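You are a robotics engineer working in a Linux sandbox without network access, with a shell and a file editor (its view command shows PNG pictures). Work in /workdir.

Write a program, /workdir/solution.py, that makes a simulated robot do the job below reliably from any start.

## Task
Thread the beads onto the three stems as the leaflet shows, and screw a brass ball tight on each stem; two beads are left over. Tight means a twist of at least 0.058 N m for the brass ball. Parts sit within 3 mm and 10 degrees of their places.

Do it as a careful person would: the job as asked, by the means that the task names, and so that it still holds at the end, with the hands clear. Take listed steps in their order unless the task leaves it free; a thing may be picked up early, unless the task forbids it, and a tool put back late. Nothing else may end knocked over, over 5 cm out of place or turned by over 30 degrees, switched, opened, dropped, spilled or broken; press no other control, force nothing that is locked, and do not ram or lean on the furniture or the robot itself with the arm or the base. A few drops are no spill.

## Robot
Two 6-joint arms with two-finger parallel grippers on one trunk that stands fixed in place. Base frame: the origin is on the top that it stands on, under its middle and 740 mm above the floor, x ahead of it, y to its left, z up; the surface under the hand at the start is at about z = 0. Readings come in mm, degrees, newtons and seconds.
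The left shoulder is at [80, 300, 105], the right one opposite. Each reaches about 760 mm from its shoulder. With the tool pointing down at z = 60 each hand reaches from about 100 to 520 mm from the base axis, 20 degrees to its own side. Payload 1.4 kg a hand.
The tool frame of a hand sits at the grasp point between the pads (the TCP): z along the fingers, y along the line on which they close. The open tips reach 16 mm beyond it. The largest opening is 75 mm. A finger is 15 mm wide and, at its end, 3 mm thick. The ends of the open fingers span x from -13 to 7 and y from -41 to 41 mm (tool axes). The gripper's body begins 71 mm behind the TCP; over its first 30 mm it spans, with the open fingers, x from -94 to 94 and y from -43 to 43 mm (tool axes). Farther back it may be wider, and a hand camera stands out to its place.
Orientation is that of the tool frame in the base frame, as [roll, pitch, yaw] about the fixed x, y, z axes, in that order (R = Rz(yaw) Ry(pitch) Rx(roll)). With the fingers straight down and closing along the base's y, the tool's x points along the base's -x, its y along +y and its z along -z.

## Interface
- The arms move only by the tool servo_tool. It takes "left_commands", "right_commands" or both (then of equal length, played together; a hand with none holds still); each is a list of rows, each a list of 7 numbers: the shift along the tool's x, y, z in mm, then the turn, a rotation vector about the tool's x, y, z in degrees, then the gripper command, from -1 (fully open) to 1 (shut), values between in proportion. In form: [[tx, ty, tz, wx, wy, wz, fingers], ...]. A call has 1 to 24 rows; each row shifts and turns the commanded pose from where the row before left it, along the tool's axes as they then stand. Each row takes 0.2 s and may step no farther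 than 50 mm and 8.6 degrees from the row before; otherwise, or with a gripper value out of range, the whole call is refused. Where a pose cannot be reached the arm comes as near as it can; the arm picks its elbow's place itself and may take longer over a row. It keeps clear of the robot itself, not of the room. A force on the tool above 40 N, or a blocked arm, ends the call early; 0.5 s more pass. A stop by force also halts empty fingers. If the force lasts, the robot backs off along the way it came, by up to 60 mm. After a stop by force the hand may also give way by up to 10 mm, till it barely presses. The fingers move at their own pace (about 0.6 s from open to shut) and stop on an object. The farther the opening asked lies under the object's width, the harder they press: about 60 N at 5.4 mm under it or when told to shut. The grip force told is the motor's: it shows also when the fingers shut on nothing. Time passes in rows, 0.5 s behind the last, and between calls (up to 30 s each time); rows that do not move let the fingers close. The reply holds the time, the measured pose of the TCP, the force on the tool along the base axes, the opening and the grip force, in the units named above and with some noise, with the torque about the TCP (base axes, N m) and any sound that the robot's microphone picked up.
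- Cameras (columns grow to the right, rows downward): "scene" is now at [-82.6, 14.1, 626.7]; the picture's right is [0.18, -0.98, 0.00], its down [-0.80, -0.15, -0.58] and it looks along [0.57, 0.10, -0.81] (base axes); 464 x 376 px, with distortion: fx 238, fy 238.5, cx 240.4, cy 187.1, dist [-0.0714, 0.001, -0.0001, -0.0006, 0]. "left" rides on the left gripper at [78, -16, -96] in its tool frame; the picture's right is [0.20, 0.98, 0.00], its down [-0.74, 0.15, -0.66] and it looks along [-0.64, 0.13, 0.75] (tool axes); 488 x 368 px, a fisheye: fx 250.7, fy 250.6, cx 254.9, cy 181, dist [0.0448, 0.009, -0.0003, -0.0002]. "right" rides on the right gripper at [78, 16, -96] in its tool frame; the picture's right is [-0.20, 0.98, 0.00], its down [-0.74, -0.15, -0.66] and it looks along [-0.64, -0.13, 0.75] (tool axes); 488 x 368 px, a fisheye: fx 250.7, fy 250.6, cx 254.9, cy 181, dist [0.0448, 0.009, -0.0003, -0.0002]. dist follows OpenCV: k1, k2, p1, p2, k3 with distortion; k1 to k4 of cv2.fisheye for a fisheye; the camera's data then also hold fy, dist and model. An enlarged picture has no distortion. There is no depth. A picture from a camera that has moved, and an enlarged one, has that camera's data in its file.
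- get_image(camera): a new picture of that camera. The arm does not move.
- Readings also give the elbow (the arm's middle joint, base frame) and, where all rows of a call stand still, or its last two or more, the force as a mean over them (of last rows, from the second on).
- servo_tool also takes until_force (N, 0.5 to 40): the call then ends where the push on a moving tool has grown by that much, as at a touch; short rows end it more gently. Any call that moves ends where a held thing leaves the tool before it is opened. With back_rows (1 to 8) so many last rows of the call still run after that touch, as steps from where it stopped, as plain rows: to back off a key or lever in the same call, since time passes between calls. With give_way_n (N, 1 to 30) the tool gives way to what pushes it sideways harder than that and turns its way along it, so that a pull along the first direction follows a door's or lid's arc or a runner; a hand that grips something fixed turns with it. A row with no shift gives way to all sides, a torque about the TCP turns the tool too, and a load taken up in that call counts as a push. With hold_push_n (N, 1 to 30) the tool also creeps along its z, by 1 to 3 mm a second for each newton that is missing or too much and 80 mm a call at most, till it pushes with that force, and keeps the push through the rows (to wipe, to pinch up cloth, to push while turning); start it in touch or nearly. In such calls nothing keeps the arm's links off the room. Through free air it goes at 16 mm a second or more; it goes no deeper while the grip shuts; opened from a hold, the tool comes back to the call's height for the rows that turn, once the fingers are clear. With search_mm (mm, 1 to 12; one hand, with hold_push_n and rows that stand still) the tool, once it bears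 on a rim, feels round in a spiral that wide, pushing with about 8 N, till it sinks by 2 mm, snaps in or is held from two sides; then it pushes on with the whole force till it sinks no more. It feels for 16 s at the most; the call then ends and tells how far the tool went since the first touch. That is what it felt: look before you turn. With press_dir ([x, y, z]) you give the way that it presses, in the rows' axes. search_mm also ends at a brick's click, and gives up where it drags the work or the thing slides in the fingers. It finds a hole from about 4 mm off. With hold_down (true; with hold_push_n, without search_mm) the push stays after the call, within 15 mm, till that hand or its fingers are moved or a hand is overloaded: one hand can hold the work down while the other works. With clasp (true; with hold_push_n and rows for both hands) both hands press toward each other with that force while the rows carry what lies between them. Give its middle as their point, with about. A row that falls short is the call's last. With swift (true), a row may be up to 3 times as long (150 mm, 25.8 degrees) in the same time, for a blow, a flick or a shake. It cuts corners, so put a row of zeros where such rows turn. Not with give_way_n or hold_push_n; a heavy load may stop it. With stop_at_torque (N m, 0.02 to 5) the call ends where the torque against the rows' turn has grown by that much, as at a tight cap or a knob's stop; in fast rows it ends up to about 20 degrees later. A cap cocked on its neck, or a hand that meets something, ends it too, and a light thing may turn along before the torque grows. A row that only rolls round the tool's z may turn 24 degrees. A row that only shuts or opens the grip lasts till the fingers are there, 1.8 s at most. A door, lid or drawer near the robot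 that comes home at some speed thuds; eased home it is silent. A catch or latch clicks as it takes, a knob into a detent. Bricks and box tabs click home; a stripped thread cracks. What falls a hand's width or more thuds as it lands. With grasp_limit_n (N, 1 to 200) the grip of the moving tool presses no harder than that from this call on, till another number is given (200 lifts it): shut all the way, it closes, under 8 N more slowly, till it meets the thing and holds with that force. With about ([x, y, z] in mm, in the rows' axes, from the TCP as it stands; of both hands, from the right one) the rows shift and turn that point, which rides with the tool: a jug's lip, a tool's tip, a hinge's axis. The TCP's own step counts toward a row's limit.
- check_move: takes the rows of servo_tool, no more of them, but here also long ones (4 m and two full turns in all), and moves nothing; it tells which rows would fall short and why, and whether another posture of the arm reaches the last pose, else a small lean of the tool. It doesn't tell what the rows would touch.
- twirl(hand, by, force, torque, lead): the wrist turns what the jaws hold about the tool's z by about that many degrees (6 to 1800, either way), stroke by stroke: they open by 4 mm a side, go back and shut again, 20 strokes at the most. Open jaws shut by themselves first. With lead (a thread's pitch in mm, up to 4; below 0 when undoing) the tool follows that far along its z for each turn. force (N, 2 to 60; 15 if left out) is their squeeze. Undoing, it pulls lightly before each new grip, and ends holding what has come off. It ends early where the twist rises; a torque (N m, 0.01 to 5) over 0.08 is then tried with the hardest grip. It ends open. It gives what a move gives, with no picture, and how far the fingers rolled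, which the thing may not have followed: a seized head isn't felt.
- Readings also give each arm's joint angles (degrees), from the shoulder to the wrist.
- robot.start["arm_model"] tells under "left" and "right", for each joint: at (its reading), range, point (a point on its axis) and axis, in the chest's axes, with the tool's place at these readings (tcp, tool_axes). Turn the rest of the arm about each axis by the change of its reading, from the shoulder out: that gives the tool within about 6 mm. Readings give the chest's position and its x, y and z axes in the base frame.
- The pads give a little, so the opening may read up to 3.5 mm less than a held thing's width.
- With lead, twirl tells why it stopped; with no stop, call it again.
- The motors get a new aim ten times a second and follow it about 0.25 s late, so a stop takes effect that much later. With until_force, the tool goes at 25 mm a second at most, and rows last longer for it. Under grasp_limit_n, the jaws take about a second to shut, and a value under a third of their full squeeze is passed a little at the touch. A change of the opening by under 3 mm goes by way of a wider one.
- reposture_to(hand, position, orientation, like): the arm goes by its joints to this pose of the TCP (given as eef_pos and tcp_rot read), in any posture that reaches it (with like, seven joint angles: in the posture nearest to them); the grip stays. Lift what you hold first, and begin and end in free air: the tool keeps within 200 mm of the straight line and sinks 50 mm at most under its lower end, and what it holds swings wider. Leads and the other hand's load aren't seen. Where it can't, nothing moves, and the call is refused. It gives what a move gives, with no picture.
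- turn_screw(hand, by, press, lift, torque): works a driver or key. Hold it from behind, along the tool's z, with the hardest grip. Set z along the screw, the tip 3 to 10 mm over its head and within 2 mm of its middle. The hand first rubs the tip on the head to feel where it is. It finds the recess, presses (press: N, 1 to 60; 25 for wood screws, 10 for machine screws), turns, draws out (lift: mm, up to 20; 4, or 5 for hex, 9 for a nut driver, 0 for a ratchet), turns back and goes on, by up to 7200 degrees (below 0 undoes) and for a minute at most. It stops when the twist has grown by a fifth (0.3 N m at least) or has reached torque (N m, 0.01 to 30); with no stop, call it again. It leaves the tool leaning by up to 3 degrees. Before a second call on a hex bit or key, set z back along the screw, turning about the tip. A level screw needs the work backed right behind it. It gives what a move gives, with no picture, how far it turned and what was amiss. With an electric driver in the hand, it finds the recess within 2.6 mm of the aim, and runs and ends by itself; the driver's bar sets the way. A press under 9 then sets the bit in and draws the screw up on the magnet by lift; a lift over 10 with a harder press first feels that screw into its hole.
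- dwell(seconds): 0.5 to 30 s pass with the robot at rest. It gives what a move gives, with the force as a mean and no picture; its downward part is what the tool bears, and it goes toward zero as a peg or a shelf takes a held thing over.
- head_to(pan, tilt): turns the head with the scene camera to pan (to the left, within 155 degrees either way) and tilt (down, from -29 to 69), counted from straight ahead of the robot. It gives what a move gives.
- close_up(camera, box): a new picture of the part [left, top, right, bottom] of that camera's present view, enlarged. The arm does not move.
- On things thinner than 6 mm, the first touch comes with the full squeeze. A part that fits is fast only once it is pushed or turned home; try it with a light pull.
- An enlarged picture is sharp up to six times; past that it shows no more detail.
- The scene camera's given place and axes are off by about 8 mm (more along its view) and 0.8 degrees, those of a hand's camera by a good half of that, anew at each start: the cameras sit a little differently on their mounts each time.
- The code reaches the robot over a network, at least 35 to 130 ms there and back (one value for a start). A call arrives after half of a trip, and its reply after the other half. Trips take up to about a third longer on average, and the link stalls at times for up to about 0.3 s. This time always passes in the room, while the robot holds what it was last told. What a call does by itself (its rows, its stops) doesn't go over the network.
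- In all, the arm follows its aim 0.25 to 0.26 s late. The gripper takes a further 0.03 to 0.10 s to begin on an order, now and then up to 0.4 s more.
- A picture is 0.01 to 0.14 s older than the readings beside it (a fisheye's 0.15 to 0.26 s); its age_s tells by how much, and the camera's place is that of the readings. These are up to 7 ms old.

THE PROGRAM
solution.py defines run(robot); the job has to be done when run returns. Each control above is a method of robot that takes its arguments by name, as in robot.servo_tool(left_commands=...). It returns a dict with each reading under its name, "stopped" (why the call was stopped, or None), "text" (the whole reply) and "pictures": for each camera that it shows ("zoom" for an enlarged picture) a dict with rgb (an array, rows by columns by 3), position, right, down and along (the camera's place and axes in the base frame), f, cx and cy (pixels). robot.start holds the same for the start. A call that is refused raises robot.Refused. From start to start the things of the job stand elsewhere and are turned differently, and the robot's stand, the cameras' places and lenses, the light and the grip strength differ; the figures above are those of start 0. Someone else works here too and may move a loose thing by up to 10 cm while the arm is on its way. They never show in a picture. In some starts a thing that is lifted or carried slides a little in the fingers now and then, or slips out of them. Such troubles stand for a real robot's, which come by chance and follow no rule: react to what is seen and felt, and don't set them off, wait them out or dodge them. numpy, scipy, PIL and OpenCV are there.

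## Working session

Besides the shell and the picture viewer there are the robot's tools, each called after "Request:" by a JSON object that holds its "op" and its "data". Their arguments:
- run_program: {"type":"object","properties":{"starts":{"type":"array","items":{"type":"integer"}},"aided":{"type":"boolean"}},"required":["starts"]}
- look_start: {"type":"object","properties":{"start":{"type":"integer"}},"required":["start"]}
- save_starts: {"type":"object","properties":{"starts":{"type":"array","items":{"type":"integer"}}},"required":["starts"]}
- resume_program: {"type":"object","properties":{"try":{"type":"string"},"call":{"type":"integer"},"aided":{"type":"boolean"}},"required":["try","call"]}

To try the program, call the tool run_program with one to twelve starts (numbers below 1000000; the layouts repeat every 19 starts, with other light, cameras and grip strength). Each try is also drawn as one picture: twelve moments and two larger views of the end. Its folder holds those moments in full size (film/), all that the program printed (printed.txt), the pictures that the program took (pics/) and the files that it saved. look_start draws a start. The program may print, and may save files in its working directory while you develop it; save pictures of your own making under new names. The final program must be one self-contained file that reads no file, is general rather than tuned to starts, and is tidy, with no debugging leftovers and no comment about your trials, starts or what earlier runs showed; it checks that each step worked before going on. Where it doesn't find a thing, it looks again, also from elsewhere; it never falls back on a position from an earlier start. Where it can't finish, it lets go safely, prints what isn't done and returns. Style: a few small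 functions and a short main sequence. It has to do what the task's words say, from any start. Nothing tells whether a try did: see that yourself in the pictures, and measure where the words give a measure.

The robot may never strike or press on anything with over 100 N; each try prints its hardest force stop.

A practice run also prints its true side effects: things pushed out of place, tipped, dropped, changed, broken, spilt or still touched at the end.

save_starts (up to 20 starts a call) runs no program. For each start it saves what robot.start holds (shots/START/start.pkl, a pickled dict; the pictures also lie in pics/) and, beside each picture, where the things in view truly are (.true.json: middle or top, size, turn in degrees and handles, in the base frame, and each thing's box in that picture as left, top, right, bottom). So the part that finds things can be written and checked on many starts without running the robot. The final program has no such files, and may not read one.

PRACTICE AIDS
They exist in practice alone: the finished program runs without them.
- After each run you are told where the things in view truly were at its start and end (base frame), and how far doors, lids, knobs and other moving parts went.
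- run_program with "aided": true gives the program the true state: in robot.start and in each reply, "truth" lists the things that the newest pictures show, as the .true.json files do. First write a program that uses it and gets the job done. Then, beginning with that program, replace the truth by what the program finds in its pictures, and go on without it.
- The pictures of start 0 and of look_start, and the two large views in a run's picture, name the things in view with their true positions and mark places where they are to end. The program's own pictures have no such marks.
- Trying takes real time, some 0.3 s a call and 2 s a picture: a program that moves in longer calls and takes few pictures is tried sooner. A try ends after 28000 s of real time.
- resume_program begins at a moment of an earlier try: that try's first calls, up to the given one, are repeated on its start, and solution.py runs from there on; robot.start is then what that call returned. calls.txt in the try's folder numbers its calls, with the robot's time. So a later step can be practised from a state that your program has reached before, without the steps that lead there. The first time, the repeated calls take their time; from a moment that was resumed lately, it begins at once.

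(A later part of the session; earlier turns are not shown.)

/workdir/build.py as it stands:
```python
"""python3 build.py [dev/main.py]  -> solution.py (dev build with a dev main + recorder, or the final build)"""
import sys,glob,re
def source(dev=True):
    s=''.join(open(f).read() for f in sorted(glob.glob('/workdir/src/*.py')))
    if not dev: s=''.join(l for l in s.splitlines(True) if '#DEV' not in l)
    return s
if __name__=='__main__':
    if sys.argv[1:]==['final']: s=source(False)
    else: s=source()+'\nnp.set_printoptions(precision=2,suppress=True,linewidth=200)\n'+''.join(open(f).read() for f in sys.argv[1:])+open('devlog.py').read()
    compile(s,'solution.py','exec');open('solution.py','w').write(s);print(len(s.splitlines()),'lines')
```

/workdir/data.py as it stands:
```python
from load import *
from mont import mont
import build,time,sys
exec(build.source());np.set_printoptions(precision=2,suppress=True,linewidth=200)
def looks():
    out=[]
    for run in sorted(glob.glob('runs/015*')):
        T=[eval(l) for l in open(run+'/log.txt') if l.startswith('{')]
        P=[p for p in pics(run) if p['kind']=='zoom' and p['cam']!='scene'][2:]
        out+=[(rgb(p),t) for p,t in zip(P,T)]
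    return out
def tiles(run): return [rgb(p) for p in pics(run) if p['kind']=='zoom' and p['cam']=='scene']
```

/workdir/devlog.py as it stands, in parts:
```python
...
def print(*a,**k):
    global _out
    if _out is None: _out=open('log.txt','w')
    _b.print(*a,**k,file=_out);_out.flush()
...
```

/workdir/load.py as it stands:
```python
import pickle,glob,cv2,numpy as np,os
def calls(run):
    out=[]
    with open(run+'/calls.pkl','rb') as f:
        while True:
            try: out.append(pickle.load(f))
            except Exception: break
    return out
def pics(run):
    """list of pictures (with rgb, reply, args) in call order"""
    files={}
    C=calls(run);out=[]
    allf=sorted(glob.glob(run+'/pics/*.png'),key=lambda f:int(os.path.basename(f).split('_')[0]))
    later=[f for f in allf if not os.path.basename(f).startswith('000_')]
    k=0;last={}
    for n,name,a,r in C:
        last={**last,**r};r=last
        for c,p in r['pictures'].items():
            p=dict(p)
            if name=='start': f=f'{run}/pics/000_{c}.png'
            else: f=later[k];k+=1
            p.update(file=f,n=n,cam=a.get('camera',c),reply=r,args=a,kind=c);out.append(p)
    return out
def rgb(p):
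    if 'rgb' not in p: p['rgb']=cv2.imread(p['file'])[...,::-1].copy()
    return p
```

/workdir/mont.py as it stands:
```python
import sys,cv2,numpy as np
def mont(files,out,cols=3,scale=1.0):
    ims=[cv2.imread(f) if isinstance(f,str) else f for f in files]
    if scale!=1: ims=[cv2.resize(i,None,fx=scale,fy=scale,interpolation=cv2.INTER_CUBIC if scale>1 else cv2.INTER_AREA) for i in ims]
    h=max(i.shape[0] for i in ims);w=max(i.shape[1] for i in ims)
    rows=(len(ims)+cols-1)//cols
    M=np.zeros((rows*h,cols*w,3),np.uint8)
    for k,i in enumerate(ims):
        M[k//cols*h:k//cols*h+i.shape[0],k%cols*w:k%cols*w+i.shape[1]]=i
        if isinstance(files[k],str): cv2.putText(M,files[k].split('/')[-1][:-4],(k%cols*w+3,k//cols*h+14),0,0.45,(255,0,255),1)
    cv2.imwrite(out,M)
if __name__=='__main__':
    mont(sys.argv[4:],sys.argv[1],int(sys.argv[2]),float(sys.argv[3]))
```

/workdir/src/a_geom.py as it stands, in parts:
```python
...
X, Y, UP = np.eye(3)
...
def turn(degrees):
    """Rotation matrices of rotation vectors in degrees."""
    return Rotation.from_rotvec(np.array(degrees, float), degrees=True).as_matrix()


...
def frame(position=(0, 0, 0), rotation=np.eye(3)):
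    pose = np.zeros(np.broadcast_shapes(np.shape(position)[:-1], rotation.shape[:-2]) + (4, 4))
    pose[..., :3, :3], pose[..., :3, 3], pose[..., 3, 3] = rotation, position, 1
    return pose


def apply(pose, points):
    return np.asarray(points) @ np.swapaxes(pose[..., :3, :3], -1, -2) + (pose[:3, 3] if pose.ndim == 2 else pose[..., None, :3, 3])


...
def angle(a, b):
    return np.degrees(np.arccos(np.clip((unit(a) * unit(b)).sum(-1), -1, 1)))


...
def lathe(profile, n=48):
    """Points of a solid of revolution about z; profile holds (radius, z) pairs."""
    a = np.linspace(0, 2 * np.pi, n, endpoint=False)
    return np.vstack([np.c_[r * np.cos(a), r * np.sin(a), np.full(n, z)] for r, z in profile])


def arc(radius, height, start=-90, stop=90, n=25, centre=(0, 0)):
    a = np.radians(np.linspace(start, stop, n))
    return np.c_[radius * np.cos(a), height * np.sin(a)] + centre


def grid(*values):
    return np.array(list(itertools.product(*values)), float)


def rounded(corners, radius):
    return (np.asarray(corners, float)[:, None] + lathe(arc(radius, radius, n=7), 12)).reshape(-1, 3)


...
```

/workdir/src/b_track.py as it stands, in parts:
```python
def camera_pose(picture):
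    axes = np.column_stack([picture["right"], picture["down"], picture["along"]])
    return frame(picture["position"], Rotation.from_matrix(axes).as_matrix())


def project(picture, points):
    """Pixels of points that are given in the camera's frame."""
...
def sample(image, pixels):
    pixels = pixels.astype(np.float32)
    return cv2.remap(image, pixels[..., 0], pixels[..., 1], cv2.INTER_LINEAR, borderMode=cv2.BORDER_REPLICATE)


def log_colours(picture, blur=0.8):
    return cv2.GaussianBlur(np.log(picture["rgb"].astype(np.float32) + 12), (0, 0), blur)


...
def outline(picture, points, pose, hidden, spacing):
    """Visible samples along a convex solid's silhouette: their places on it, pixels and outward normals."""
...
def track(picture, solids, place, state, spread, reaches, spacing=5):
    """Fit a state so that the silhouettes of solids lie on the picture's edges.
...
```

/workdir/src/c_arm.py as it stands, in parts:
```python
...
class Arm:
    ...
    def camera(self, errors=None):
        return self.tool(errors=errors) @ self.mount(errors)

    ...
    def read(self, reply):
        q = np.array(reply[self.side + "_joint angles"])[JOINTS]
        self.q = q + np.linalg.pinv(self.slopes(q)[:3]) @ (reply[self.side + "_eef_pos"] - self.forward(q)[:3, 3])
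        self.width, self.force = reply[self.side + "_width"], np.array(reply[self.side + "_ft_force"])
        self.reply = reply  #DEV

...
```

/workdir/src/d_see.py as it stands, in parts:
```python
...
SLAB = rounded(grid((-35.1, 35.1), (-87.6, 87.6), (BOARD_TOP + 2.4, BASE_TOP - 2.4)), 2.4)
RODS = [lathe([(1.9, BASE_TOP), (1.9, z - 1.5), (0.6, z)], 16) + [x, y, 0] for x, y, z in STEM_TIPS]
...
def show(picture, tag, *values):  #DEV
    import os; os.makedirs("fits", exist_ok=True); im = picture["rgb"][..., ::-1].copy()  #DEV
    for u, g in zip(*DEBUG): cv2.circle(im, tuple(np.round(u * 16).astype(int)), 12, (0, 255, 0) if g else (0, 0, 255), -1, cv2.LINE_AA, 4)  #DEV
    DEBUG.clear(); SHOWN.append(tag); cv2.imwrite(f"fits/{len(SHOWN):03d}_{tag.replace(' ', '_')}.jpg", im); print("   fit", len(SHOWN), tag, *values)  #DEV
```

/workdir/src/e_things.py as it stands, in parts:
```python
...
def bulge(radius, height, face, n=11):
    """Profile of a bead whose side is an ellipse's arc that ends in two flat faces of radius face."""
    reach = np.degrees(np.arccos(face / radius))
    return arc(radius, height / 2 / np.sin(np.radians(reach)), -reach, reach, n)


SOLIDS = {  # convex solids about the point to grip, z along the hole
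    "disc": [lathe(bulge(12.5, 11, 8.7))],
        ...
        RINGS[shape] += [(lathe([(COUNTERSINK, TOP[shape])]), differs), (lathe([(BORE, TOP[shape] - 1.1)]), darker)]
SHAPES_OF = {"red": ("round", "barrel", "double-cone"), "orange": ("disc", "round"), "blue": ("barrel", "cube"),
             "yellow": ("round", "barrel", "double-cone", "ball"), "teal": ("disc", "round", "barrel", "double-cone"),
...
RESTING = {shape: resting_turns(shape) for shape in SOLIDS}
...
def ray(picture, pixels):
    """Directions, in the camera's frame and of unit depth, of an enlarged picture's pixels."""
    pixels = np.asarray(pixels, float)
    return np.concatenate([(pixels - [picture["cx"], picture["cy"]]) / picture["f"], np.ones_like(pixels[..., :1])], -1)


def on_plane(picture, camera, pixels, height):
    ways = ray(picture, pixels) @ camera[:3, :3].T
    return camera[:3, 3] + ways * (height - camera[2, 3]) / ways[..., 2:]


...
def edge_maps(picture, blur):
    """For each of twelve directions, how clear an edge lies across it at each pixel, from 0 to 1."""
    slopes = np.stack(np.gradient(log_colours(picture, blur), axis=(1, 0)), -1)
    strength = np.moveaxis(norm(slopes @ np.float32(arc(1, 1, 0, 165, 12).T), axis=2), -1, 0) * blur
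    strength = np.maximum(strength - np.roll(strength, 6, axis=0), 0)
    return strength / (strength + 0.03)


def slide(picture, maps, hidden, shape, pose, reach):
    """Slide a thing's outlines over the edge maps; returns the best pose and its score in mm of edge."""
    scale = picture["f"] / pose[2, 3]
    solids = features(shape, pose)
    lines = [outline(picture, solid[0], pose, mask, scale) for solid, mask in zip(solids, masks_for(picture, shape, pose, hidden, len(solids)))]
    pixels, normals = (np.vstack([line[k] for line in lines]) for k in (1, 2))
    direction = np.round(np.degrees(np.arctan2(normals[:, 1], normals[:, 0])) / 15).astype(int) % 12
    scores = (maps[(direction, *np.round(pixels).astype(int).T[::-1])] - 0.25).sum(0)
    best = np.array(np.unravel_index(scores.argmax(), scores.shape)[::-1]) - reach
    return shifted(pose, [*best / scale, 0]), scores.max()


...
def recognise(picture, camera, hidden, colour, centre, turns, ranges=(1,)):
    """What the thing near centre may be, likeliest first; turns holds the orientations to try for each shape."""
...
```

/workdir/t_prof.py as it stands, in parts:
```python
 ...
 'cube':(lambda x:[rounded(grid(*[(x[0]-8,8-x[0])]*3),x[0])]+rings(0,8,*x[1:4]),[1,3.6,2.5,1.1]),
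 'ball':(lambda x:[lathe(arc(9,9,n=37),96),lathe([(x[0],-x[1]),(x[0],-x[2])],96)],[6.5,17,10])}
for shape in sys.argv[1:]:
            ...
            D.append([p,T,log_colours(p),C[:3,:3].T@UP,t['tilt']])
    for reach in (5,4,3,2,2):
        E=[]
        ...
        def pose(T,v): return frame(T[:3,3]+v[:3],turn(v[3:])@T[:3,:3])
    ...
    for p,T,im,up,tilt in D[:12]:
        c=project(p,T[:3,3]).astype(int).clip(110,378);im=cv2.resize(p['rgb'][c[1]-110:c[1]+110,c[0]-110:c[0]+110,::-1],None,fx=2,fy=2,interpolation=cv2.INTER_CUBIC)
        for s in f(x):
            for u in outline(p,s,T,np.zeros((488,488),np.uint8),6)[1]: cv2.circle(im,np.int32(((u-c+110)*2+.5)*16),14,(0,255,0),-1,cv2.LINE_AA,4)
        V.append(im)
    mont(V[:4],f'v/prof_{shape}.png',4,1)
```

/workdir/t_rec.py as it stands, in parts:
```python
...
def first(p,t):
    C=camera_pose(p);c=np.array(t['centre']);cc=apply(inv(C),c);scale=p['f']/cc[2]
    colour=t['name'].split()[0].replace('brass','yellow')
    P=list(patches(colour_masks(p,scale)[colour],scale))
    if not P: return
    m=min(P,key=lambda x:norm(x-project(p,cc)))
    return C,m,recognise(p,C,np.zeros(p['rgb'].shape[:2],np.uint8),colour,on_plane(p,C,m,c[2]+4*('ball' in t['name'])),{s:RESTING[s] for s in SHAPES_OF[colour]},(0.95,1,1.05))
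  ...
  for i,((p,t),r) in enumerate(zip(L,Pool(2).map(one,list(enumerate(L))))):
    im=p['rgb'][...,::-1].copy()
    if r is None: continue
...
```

View /workdir/v/a.png

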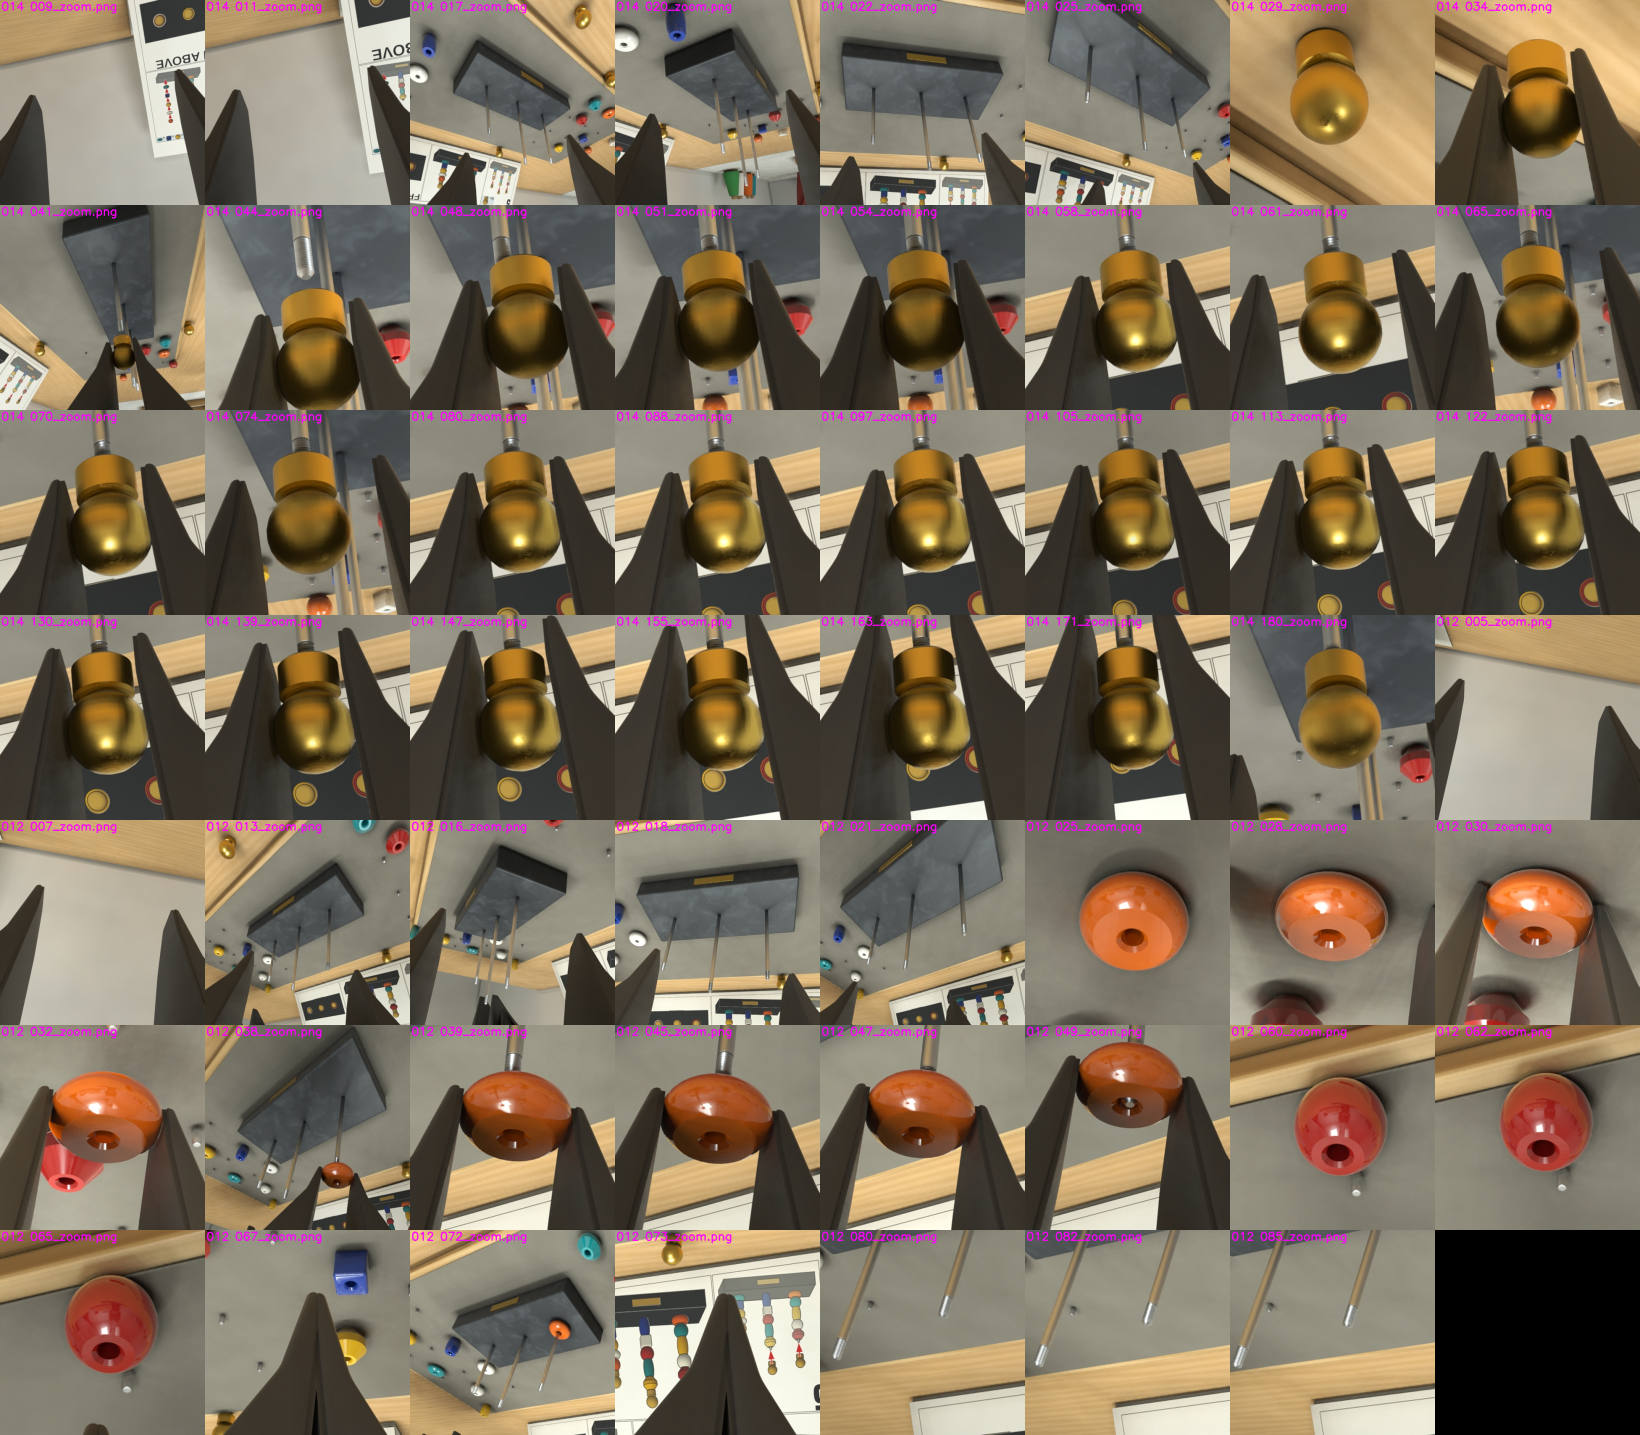

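```bash
cd /workdir && python3 - <<'EOF'
import re
s=open('src/e_things.py').read()
a=s.index('SOLIDS = {');b=s.index('SHAPES_OF')
s=s[:a]+'''FACES = {"disc": 9.05, "round": 5.85, "barrel": 6.25, "double-cone": 5.55}  # radii of the flat ends
SOLIDS = {  # convex solids about the point to grip, z along the hole
    "disc": [lathe(bulge(12.5, 11, FACES["disc"]))],
    "round": [lathe(bulge(10.5, 17.6, FACES["round"], 15))],
    "barrel": [lathe(bulge(8, 25, FACES["barrel"], 7))],
    "double-cone": [lathe([(FACES["double-cone"], -9.5), (11, -2.6), (11, 2.6), (FACES["double-cone"], 9.5)])],
    "cube": [rounded(grid(*[(-6.8, 6.8)] * 3), 1.2)],
    "ball": [lathe(arc(9, 9, n=19)), lathe([(7, -17), (7, -10)])],
}
POINTS = {shape: np.vstack(solids) for shape, solids in SOLIDS.items()}
BOTTOM, TOP = ({shape: side * (side * points[:, 2]).max() for shape, points in POINTS.items()} for side in (-1, 1))
RINGS = {shape: [] if shape == "ball" else [(lathe([(2.6, top - 1)]), darker), (lathe([(3.6, top)]), differs)]
         + ([(lathe([(FACES[shape], top)]), differs)] if shape in FACES else []) for shape, top in TOP.items()}
'''+s[b:]
open('src/e_things.py','w').write(s)
s=open('t_prof.py').read()
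s=s.replace("    for reach in (5,4","""    if shape=='ball':
        D=D[:2]
        for p in pics('runs/014_start0'):
            k=int(p['file'].split('/')[-1][:3])
            if k in (29,34,44,61,65,74,180,88):
                rgb(p);C=camera_pose(p);m={29:(240,240),34:(250,280),44:(270,390),61:(260,300),65:(245,290),74:(245,290),180:(260,265),88:(255,290)}[k]
                dpt=p['f']/(96/9 if k!=29 else 92/9);c=apply(C,ray(p,m)*dpt)
                th=recognise(p,C,np.zeros((488,488),np.uint8),'yellow',c,{'ball':RESTING['ball'][:1]},(.9,.95,1,1.05,1.1))[0];print(k,th.score,th.found)
                D.insert(0,[p,inv(C)@th.pose,log_colours(p),C[:3,:3].T@UP,0])
    for reach in (5,4""").replace("mont(V[:4],f'v/prof_{shape}.png',4,1)","mont(V[:8],f'v/prof_{shape}.png',4,1)").replace("[6.5,17,10])","[7,17,10])")
s=s.replace("c=project(p,T[:3,3]).astype(int).clip(110,378);im=cv2.resize(p['rgb'][c[1]-110:c[1]+110,c[0]-110:c[0]+110,::-1],None,fx=2,fy=2,interpolation=cv2.INTER_CUBIC)","im=p['rgb'][...,::-1].copy()").replace("((u-c+110)*2+.5)*16","u*16")
open('t_prof.py','w').write(s)
EOF
python3 t_prof.py ball
```

```text
29 53.526279712889576 [0.98 0.67]
34 52.86153627214437 [0.77 0.78]
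44 45.52332473573448 [0.47 0.56]
61 50.88481709078661 [0.5  0.99]
65 54.4949922671202 [0.75 0.62]
74 55.051714160367496 [0.67 0.52]
88 50.6581311137909 [0.34 0.86]
180 52.37593636431582 [0.97 0.78]
ball 10 5 [ 6.85 16.11  9.05] med 0.37 in 0.69
ball 10 4 [ 6.84 16.03  8.97] med 0.33 in 0.74
ball 10 3 [ 6.83 15.96  8.9 ] med 0.29 in 0.75
ball 10 2 [ 6.83 15.92  8.88] med 0.27 in 0.8
ball 10 2 [ 6.84 15.91  8.87] med 0.28 in 0.8
```

View /workdir/v/prof_ball.png

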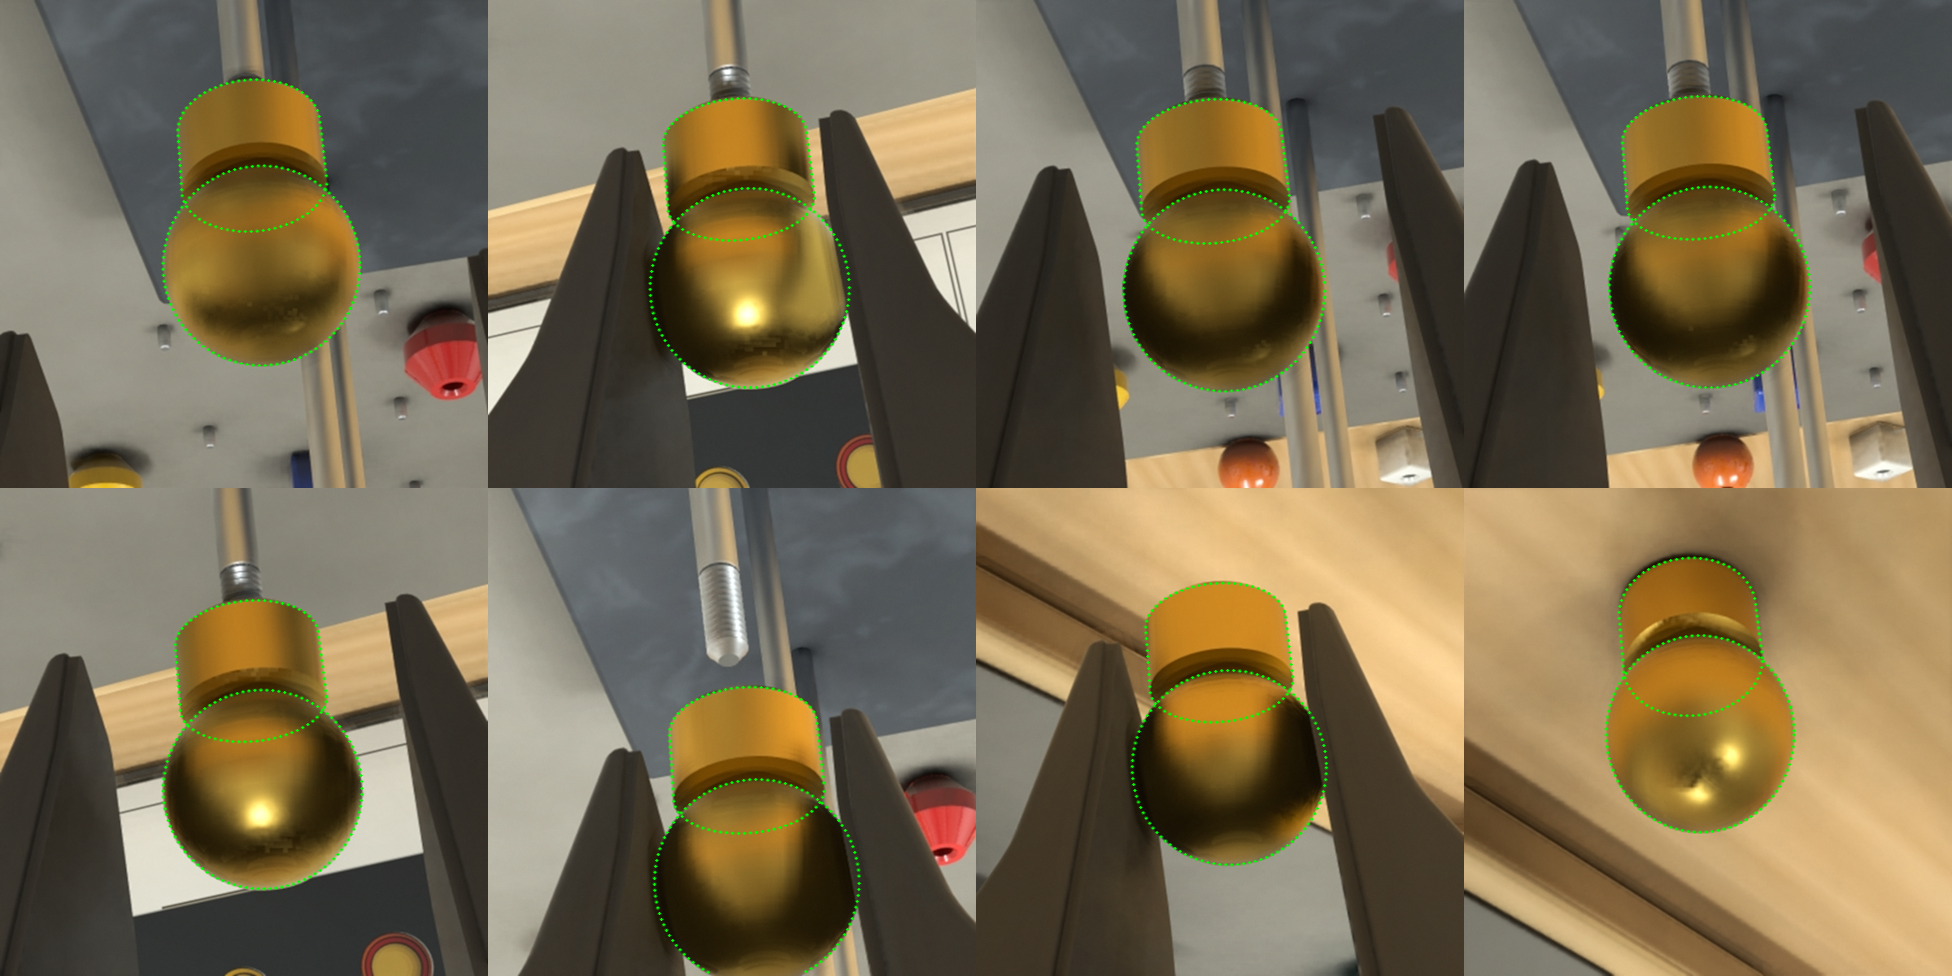

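```bash
cd /workdir && sed -i 's/"ball": \[lathe(arc(9, 9, n=19)), lathe(\[(7, -17), (7, -10)\])\]/"ball": [lathe(arc(9.2, 9.2, n=19)), lathe([(7, -16.3), (7, -9.1)])]/; s/T\[::-1\])\] - 0.25)/T[::-1])] - 0.15)/' src/e_things.py && OMP_NUM_THREADS=1 python3 t_rec.py && python3 - <<'EOF'
import pickle,numpy as np
F=pickle.load(open('first.pkl','rb'))
for s in ('disc','round','barrel','double-cone','cube','ball'): print(s,sorted(round(f[3]) for f in F if f[1]==s),sorted(round(float(f[4][0]),2) for f in F if f[1]==s))
EOF
```

```text
2 white cube bead 90 [('cube', 42, 90, array([0.55, 0.12, 0.87])), ('disc', 20, 59, array([0.36, 0.  , 0.08, 0.32]))]
8 brass ball 0 [('barrel', 71, 17, array([0.66, 0.  , 0.13, 0.38])), ('ball', 60, 1, array([0.83, 0.71]))]
27 white round bead 0 [('round', 71, 84, array([1.  , 0.05, 0.4 , 0.48])), ('disc', 59, 14, array([0.63, 0.09, 0.38, 0.38]))]
30 white disc bead 0 [('disc', 71, 63, array([1.  , 0.  , 0.  , 0.16])), ('round', 56, 73, array([0.39, 0.16, 0.26, 0.64]))]
32 white cube bead 90 [('cube', 65, 88, array([0.97, 0.44, 0.71])), ('round', 52, 90, array([0.41, 0.33, 0.54, 0.53]))]
36 brass ball 0 [('ball', 61, 1, array([0.94, 0.66])), ('barrel', 61, 31, array([0.71, 0.03, 0.36, 0.27]))]
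48 orange disc bead 52 [('disc', 115, 52, array([0.7 , 0.88, 0.97, 0.96])), ('round', 58, 60, array([0.49, 0.14, 0.53, 0.65]))]
51 yellow barrel bead 87 [('barrel', 87, 88, array([0.97, 0.22, 0.96, 1.  ])), ('double-cone', 50, 92, array([0.34, 0.06, 0.57, 0.42]))]
59 brass ball 0 [('barrel', 61, 17, array([0.56, 0.03, 0.02, 0.41])), ('ball', 60, 3, array([0.73, 0.89]))]
72 teal round bead 136 [('round', 85, 44, array([0.81, 0.71, 0.93, 1.  ])), ('double-cone', 76, 41, array([0.56, 0.71, 0.89, 0.68]))]
74 brass ball 0 [('barrel', 63, 29, array([0.62, 0.08, 0.46, 0.3 ])), ('ball', 61, 1, array([0.75, 0.73]))]
78 brass ball 0 [('barrel', 65, 16, array([0.59, 0.  , 0.19, 0.39])), ('ball', 60, 2, array([0.91, 0.87]))]
39.71140003204346
disc [71, 93, 97, 98, 110, 110, 112, 114, 114, 115, 116, 117, 119, 124, 124, 136] [0.67, 0.7, 0.71, 0.75, 0.8, 0.86, 0.88, 0.93, 0.95, 0.99, 1.0, 1.0, 1.0, 1.0, 1.0, 1.0]
round [71, 82, 82, 83, 84, 85, 85, 85, 86, 88, 95, 96, 97, 97, 98, 99, 100, 101, 102, 103, 104, 107, 113, 113] [0.7, 0.71, 0.71, 0.71, 0.72, 0.76, 0.76, 0.78, 0.8, 0.81, 0.81, 0.83, 0.83, 0.88, 1.0, 1.0, 1.0, 1.0, 1.0, 1.0, 1.0, 1.0, 1.0, 1.0]
barrel [61, 63, 65, 71, 80, 87, 97, 97, 98, 99, 102, 104, 104, 104, 105, 106, 106, 110] [0.56, 0.56, 0.59, 0.61, 0.62, 0.66, 0.66, 0.66, 0.71, 0.72, 0.74, 0.77, 0.86, 0.87, 0.93, 0.94, 0.97, 0.97]
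double-cone [93, 103, 103, 103, 104, 105, 105, 108, 110, 111, 113, 115] [0.92, 0.94, 0.94, 0.95, 0.95, 0.95, 0.96, 0.96, 0.96, 0.97, 0.98, 0.98]
cube [42, 65, 68, 75, 75, 80, 81, 82, 84, 85, 87, 90] [0.55, 0.8, 0.87, 0.89, 0.91, 0.95, 0.95, 0.95, 0.97, 1.0, 1.0, 1.0]
ball [61] [0.94]
```

```bash
cd /workdir && python3 - <<'EOF'
s=open('src/e_things.py').read()
s=s.replace("""    strength = np.maximum(strength - np.roll(strength, 6, axis=0), 0)
    return strength / (strength + 0.03)""","""    shading = np.array([cv2.GaussianBlur(s, (0, 0), 3 * blur) for s in strength])
    strength = np.maximum(strength - np.maximum(np.roll(strength, 6, axis=0), shading), 0)
    return strength / (strength + 0.015)""")
open('src/e_things.py','w').write(s)
EOF
OMP_NUM_THREADS=1 python3 t_rec.py; python3 - <<'EOF'
exec(open('t_rec.py').read().split("if __name__")[0])
L=looks()
for i in (27,30):
    C,m,R=first(*L[i]);print([(x.shape,round(x.score),round(angle(x.pose[:3,2],UP)),x.found,x.centre) for x in R],L[i][1]['centre'])
EOF
```

```text
2 white cube bead 90 [('cube', 28, 92, array([0.65])), ('disc', 14, 74, array([0.3 , 0.  , 0.  , 0.38]))]
27 white round bead 0 [('round', 63, 92, array([1.  , 0.  , 0.31, 0.51])), ('disc', 39, 4, array([0.82, 0.17, 0.12, 0.28]))]
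32 white cube bead 90 [('cube', 61, 88, array([0.97, 0.44, 0.71])), ('round', 31, 91, array([0.48, 0.21, 0.23, 0.67]))]
48 orange disc bead 52 [('disc', 105, 52, array([0.7 , 0.88, 1.  , 0.97])), ('round', 39, 47, array([0.55, 0.12, 0.27, 0.37]))]
51 yellow barrel bead 87 [('barrel', 87, 88, array([0.96, 0.22, 0.96, 1.  ])), ('round', 33, 90, array([0.38, 0.18, 1.  , 0.74]))]
72 teal round bead 136 [('round', 74, 44, array([0.8 , 0.71, 0.93, 1.  ])), ('double-cone', 52, 43, array([0.54, 0.62, 0.83, 0.98]))]
47.02469873428345
[('round', 63, 92, array([1.  , 0.  , 0.31, 0.51]), array([ 361.75, -108.82,   18.5 ])), ('round', 62, 89, array([1.  , 0.05, 0.48, 0.6 ]), array([ 361.73, -108.83,   18.53])), ('round', 62, 2, array([1., 1., 0., 0.]), array([ 361.54, -108.91,   18.87])), ('disc', 39, 4, array([0.82, 0.17, 0.12, 0.28]), array([ 371.2 , -105.42,    2.47])), ('disc', 35, 14, array([0.61, 0.13, 0.34, 0.36]), array([ 363.06, -108.12,   16.46])), ('disc', 31, 74, array([0.57, 0.  , 0.21, 0.45]), array([ 362.67, -108.29,   16.49])), ('cube', 31, 4, array([0.41, 0.79, 0.18]), array([ 366.29, -106.6 ,   11.02])), ('cube', 30, 3, array([0.4 , 0.79, 0.18]), array([ 366.56, -106.46,   10.68])), ('cube', 25, 3, array([0.34, 1.  , 0.12]), array([ 362.78, -108.59,   17.26]))] [356.0, -119.0, 21.0]
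[('disc', 65, 2, array([1., 1., 0., 0.]), array([391.73,  -6.89,  16.42])), ('disc', 65, 2, array([1., 1., 0., 0.]), array([391.73,  -6.89,  16.42])), ('disc', 64, 3, array([0.62, 1.  , 0.  , 0.  ]), array([391.58,  -6.96,  16.86])), ('round', 32, 90, array([0.52, 0.  , 0.42, 0.48]), array([384.32, -10.9 ,  30.06])), ('round', 32, 91, array([0.57, 0.  , 0.29, 0.49]), array([386.48, -12.23,  28.16])), ('cube', 18, 3, array([0.27, 0.59, 0.  ]), array([384.89, -12.71,  28.45])), ('round', 17, 2, array([0.56, 0.04, 0.18, 0.  ]), array([386.67, -12.12,  27.81])), ('cube', 10, 2, array([0.22, 1.  , 0.  ]), array([392.15,  -6.87,  13.22])), ('cube', 10, 2, array([0.19, 1.  , 0.  ]), array([392.7 ,  -6.05,  11.95]))] [392.0, -14.0, 18.0]
```

```bash
cd /workdir && python3 - <<'EOF'
s=open('src/e_things.py').read()
s=s.replace("lines = [outline(picture, solid[0], pose, mask, scale) for solid, mask in","lines = [outline(picture, points, pose, mask, scale / (1 + (step is darker))) for (points, step), mask in")
open('src/e_things.py','w').write(s)
EOF
ls runs; ls shots/0 shots/0/pics; cat shots/0/pics/*scene*.true.json | head -c 900; python3 - <<'EOF'
exec(open('/workdir/data.py').read())
V=[]
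for run in ('runs/015_start41','runs/015_start49'):
    T=tiles(run);print([(t['rgb'].shape,round(t['f'])) for t in T]);V+=[t['rgb'][...,::-1] for t in T[3:]+T[:3]]
mont(V,'v/a.png',3,0.9)
EOF
```

```text
002_start1
003_start0
004_start1
004_start11
004_start13
004_start14
004_start15
004_start18
004_start2
004_start3
004_start4
004_start5
004_start7
004_start9
005_start0
006_start0
007_start20
007_start30
007_start33
008_start19
009_start19
009_start21
009_start24
009_start25
010_start0
011_start0
012_start0
013_start0
014_start0
015_start39
015_start41
015_start43
015_start49
015_start50
015_start52
shots/0:
pics
start.pkl

shots/0/pics:
000_left.json
000_left.png
000_left.true.json
000_right.json
000_right.png
000_right.true.json
000_scene.json
000_scene.png
000_scene.true.json
{"time_s": 0.0, "things": [{"name": "orange disc bead", "centre": [255.0, 145.0, 18.0], "size": [25.0, 25.0, 11.0], "yaw": -90.0, "tilt": 0, "foot_top_z": [12.0, 23.0], "box": [211, 202, 220, 209]}, {"name": "teal round bead", "centre": [179.0, -167.0, 9.0], "size": [21.0, 21.0, 18.0], "yaw": 103.0, "tilt": 180, "foot_top_z": [0.0, 18.0], "box": [319, 246, 326, 254]}, {"name": "yellow barrel bead", "centre": [449.0, -285.0, 25.0], "size": [16.0, 16.0, 25.0], "yaw": 148.0, "tilt": 0, "foot_top_z": [12.0, 37.0], "box": [356, 170, 362, 178]}, {"name": "white round bead", "centre": [398.0, -245.0, 21.0], "size": [21.0, 21.0, 18.0], "yaw": -123.0, "tilt": 0, "foot_top_z": [12.0, 30.0], "box": [344, 183, 351, 189]}, {"name": "red double-cone bead", "centre": [294.0, 108.0, 22.0], "size": [22.0, 22.0, 19.0], "yaw": -169.0, "tilt": 0, "foot_top_z": [12.0, 31.0], "box": [227, 192, 234, 199]}, {"n[((380, 464, 3), 701), ((380, 464, 3), 752), ((380, 464, 3), 698), ((380, 464, 3), 836), ((380, 464, 3), 889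), ((380, 464, 3), 832)]
[((380, 464, 3), 705), ((380, 464, 3), 753), ((380, 464, 3), 698), ((380, 464, 3), 833), ((380, 464, 3), 884), ((380, 464, 3), 837)]
```

View /workdir/v/a.png

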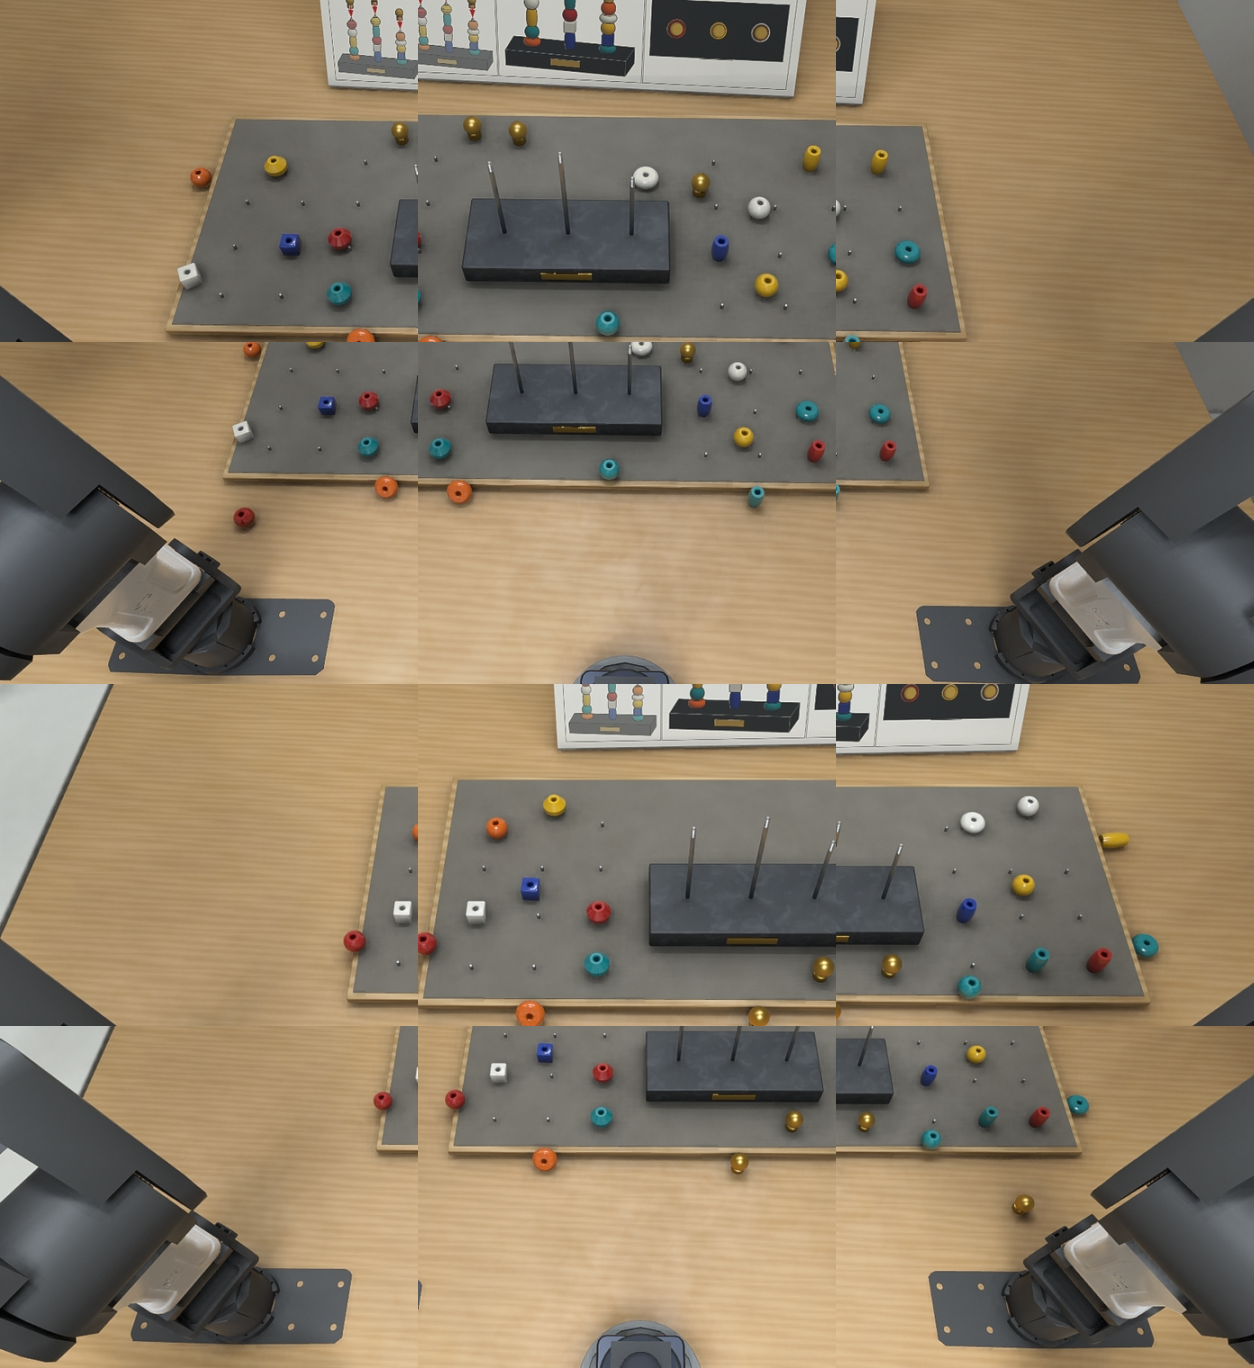

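```bash
cd /workdir && cat > src/f_survey.py <<'EOF'


# ---------------------------------------------------------------- the table as a whole

PLAN_SCALE, PLAN_HEIGHT, PLAN_CORNER, PLAN_SIZE = 2, 18, np.array([590, 540]), (2160, 1080)


def plan_view(pictures, camera):
    """Enlarged pictures from one camera pose, joined as if that camera looked straight down; also what they miss."""
    cy, cx = PLAN_SCALE * (PLAN_CORNER - camera[:2, 3])
    plan = {"position": camera[:3, 3], "right": -Y, "down": -X, "along": -UP, "cx": cx, "cy": cy,
            "f": PLAN_SCALE * (camera[2, 3] - PLAN_HEIGHT), "rgb": np.zeros((*PLAN_SIZE[::-1], 3), np.uint8)}
    ways = ray(plan, np.moveaxis(np.indices(PLAN_SIZE[::-1])[::-1], 0, -1)) @ (inv(camera) @ camera_pose(plan))[:3, :3].T
    missed = np.ones(PLAN_SIZE[::-1], np.uint8)
    for picture in pictures:
        pixels = project(picture, 1000 * ways)
        inside = ((pixels > 0) & (pixels < np.array(picture["rgb"].shape[1::-1]) - 1)).all(-1) & (missed > 0)
        plan["rgb"][inside], missed[inside] = sample(picture["rgb"], pixels)[inside], 0
    return plan, missed


def dark_block(plan):
    """The middle of the darkest patch of the base's size in the plan."""
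    light = log_colours(plan).mean(-1)
    inner, outer = (cv2.blur(light, (PLAN_SCALE * (180 + extra), PLAN_SCALE * (85 + extra))) for extra in (0, 30))
    (right, top), (left, bottom) = np.int32(project(plan, apply(inv(camera_pose(plan)), [[430, -250, 24], [200, 250, 24]])))
    contrast = (outer - inner)[top:bottom, left:right]
    return on_plane(plan, camera_pose(plan), np.add(np.unravel_index(contrast.argmax(), contrast.shape)[::-1], (left, top)), 24)


def fit_base(picture, camera, middle, hidden):
    """The base's pose, and the camera's pose corrected so that the base stands level on the table; None if it isn't there."""
    def base(state):
        return frame(middle * [1, 1, 0] + state[:3], turn(state[3:]))

    def place(state, masks):
        poses = [inv(camera) @ base(state)] * 4
        return (poses, [hidden] * 4) if masks else poses
    solids = [(SLAB, darker)] + [(rod, differs) for rod in RODS]
    state, _, found = track(picture, solids, place, np.zeros(6), np.diag([10, 10, 7, 0.8, 0.8, 8]) ** 2, (50, 20, 8, 3, 2))
    show(picture, "scene base", found, state)  #DEV
    level = base(state * [1, 1, 0, 0, 0, 1])
    return (level, level @ inv(base(state)) @ camera) if found[0] > 0.6 else None
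EOF
cat > t_sur.py <<'EOF'
exec(open('data.py').read())
runs=sorted(glob.glob('runs/015*')+glob.glob('runs/007*'));V=[]
for run in runs:
    T=tiles(run)[:6];C=camera_pose(T[0]);t0=time.time()
    plan,missed=plan_view(T,C);m=dark_block(plan);t1=time.time()
    p=min(T,key=lambda p:norm(project(p,apply(inv(C),m))-[232,190]))
    base,C2=fit_base(p,C,m,np.zeros((380,464),np.uint8));print(run,m,base[:3,3],t1-t0,C2[:3,3]-C[:3,3])
    plan,missed=plan_view(T,inv(base)@C2 if 0 else C2);im=plan['rgb'][...,::-1].copy();P=camera_pose(plan)
    cv2.polylines(im,[np.int32(project(plan,apply(inv(P)@base,[[-95,-270,12],[165,-270,12],[165,270,12],[-95,270,12]])))],True,(0,0,255),2)
    V.append(im)
mont(V,'v/a.png',3,0.3)
EOF
python3 t_sur.py
```

```text
   fit 1 scene base [0.98 0.85 0.92 0.93] [14.52  2.58 -9.19  0.19  0.31  0.39]
runs/007_start20 [299.14  50.99  24.  ] [313.66  53.57   0.  ] 0.9716055393218994 [-3.36  2.09  7.22]
   fit 2 scene base [0.7  0.31 0.2  0.36] [ 18.5  -14.81 -33.87   0.81   1.2    0.5 ]
runs/007_start30 [248.15 -95.54  24.  ] [ 266.65 -110.35    0.  ] 0.7850024700164795 [-13.73   9.14  24.7 ]
   fit 3 scene base [1.   1.   1.   0.92] [ 5.72 -1.58  4.64 -0.42  0.03  0.18]
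runs/007_start33 [ 297.66 -143.56   24.  ] [ 303.38 -145.14    0.  ] 0.7855653762817383 [-0.27 -4.57 -3.75]
   fit 4 scene base [0.98 0.91 0.95 0.93] [13.85  2.25 -7.25 -0.29  0.23 -0.48]
runs/015_start39 [302.11  51.98  24.  ] [315.97  54.23   0.  ] 0.7946736812591553 [-2.49 -3.18  5.38]
   fit 5 scene base [1.   0.85 0.89 0.96] [10.34  2.07 -1.44  0.42  0.31 -0.62]
runs/015_start41 [293.2   52.47  24.  ] [303.54  54.54   0.  ] 0.7702958583831787 [-3.39  4.6  -0.3 ]
   fit 6 scene base [0.7  0.04 0.14 0.19] [ 23.59   4.59 -49.68  -0.21   2.12   1.13]
runs/015_start43 [208.55 -48.02  24.  ] [232.13 -43.43   0.  ] 0.8093597888946533 [-24.65  -2.73  37.63]
   fit 7 scene base [1.   0.88 0.87 0.88] [ 9.4  -2.12  9.18 -0.55 -1.2  -0.59]
runs/015_start49 [ 308.55 -105.94   24.  ] [ 317.94 -108.05    0.  ] 0.7912774085998535 [12.89 -6.    0.13]
   fit 8 scene base [1.   0.88 0.89 0.82] [11.54 -1.9   7.82  0.61 -0.1  -0.44]
runs/015_start50 [293.2  -35.15  24.  ] [304.74 -37.04   0.  ] 0.7951474189758301 [ 1.09  6.5  -7.55]
   fit 9 scene base [1.   0.88 0.88 0.  ] [15.6  -2.26  5.69 -0.64 -0.46 -0.72]
runs/015_start52 [ 302.11 -144.55   24.  ] [ 317.71 -146.81    0.  ] 0.8222835063934326 [ 4.95 -6.89 -0.89]
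```

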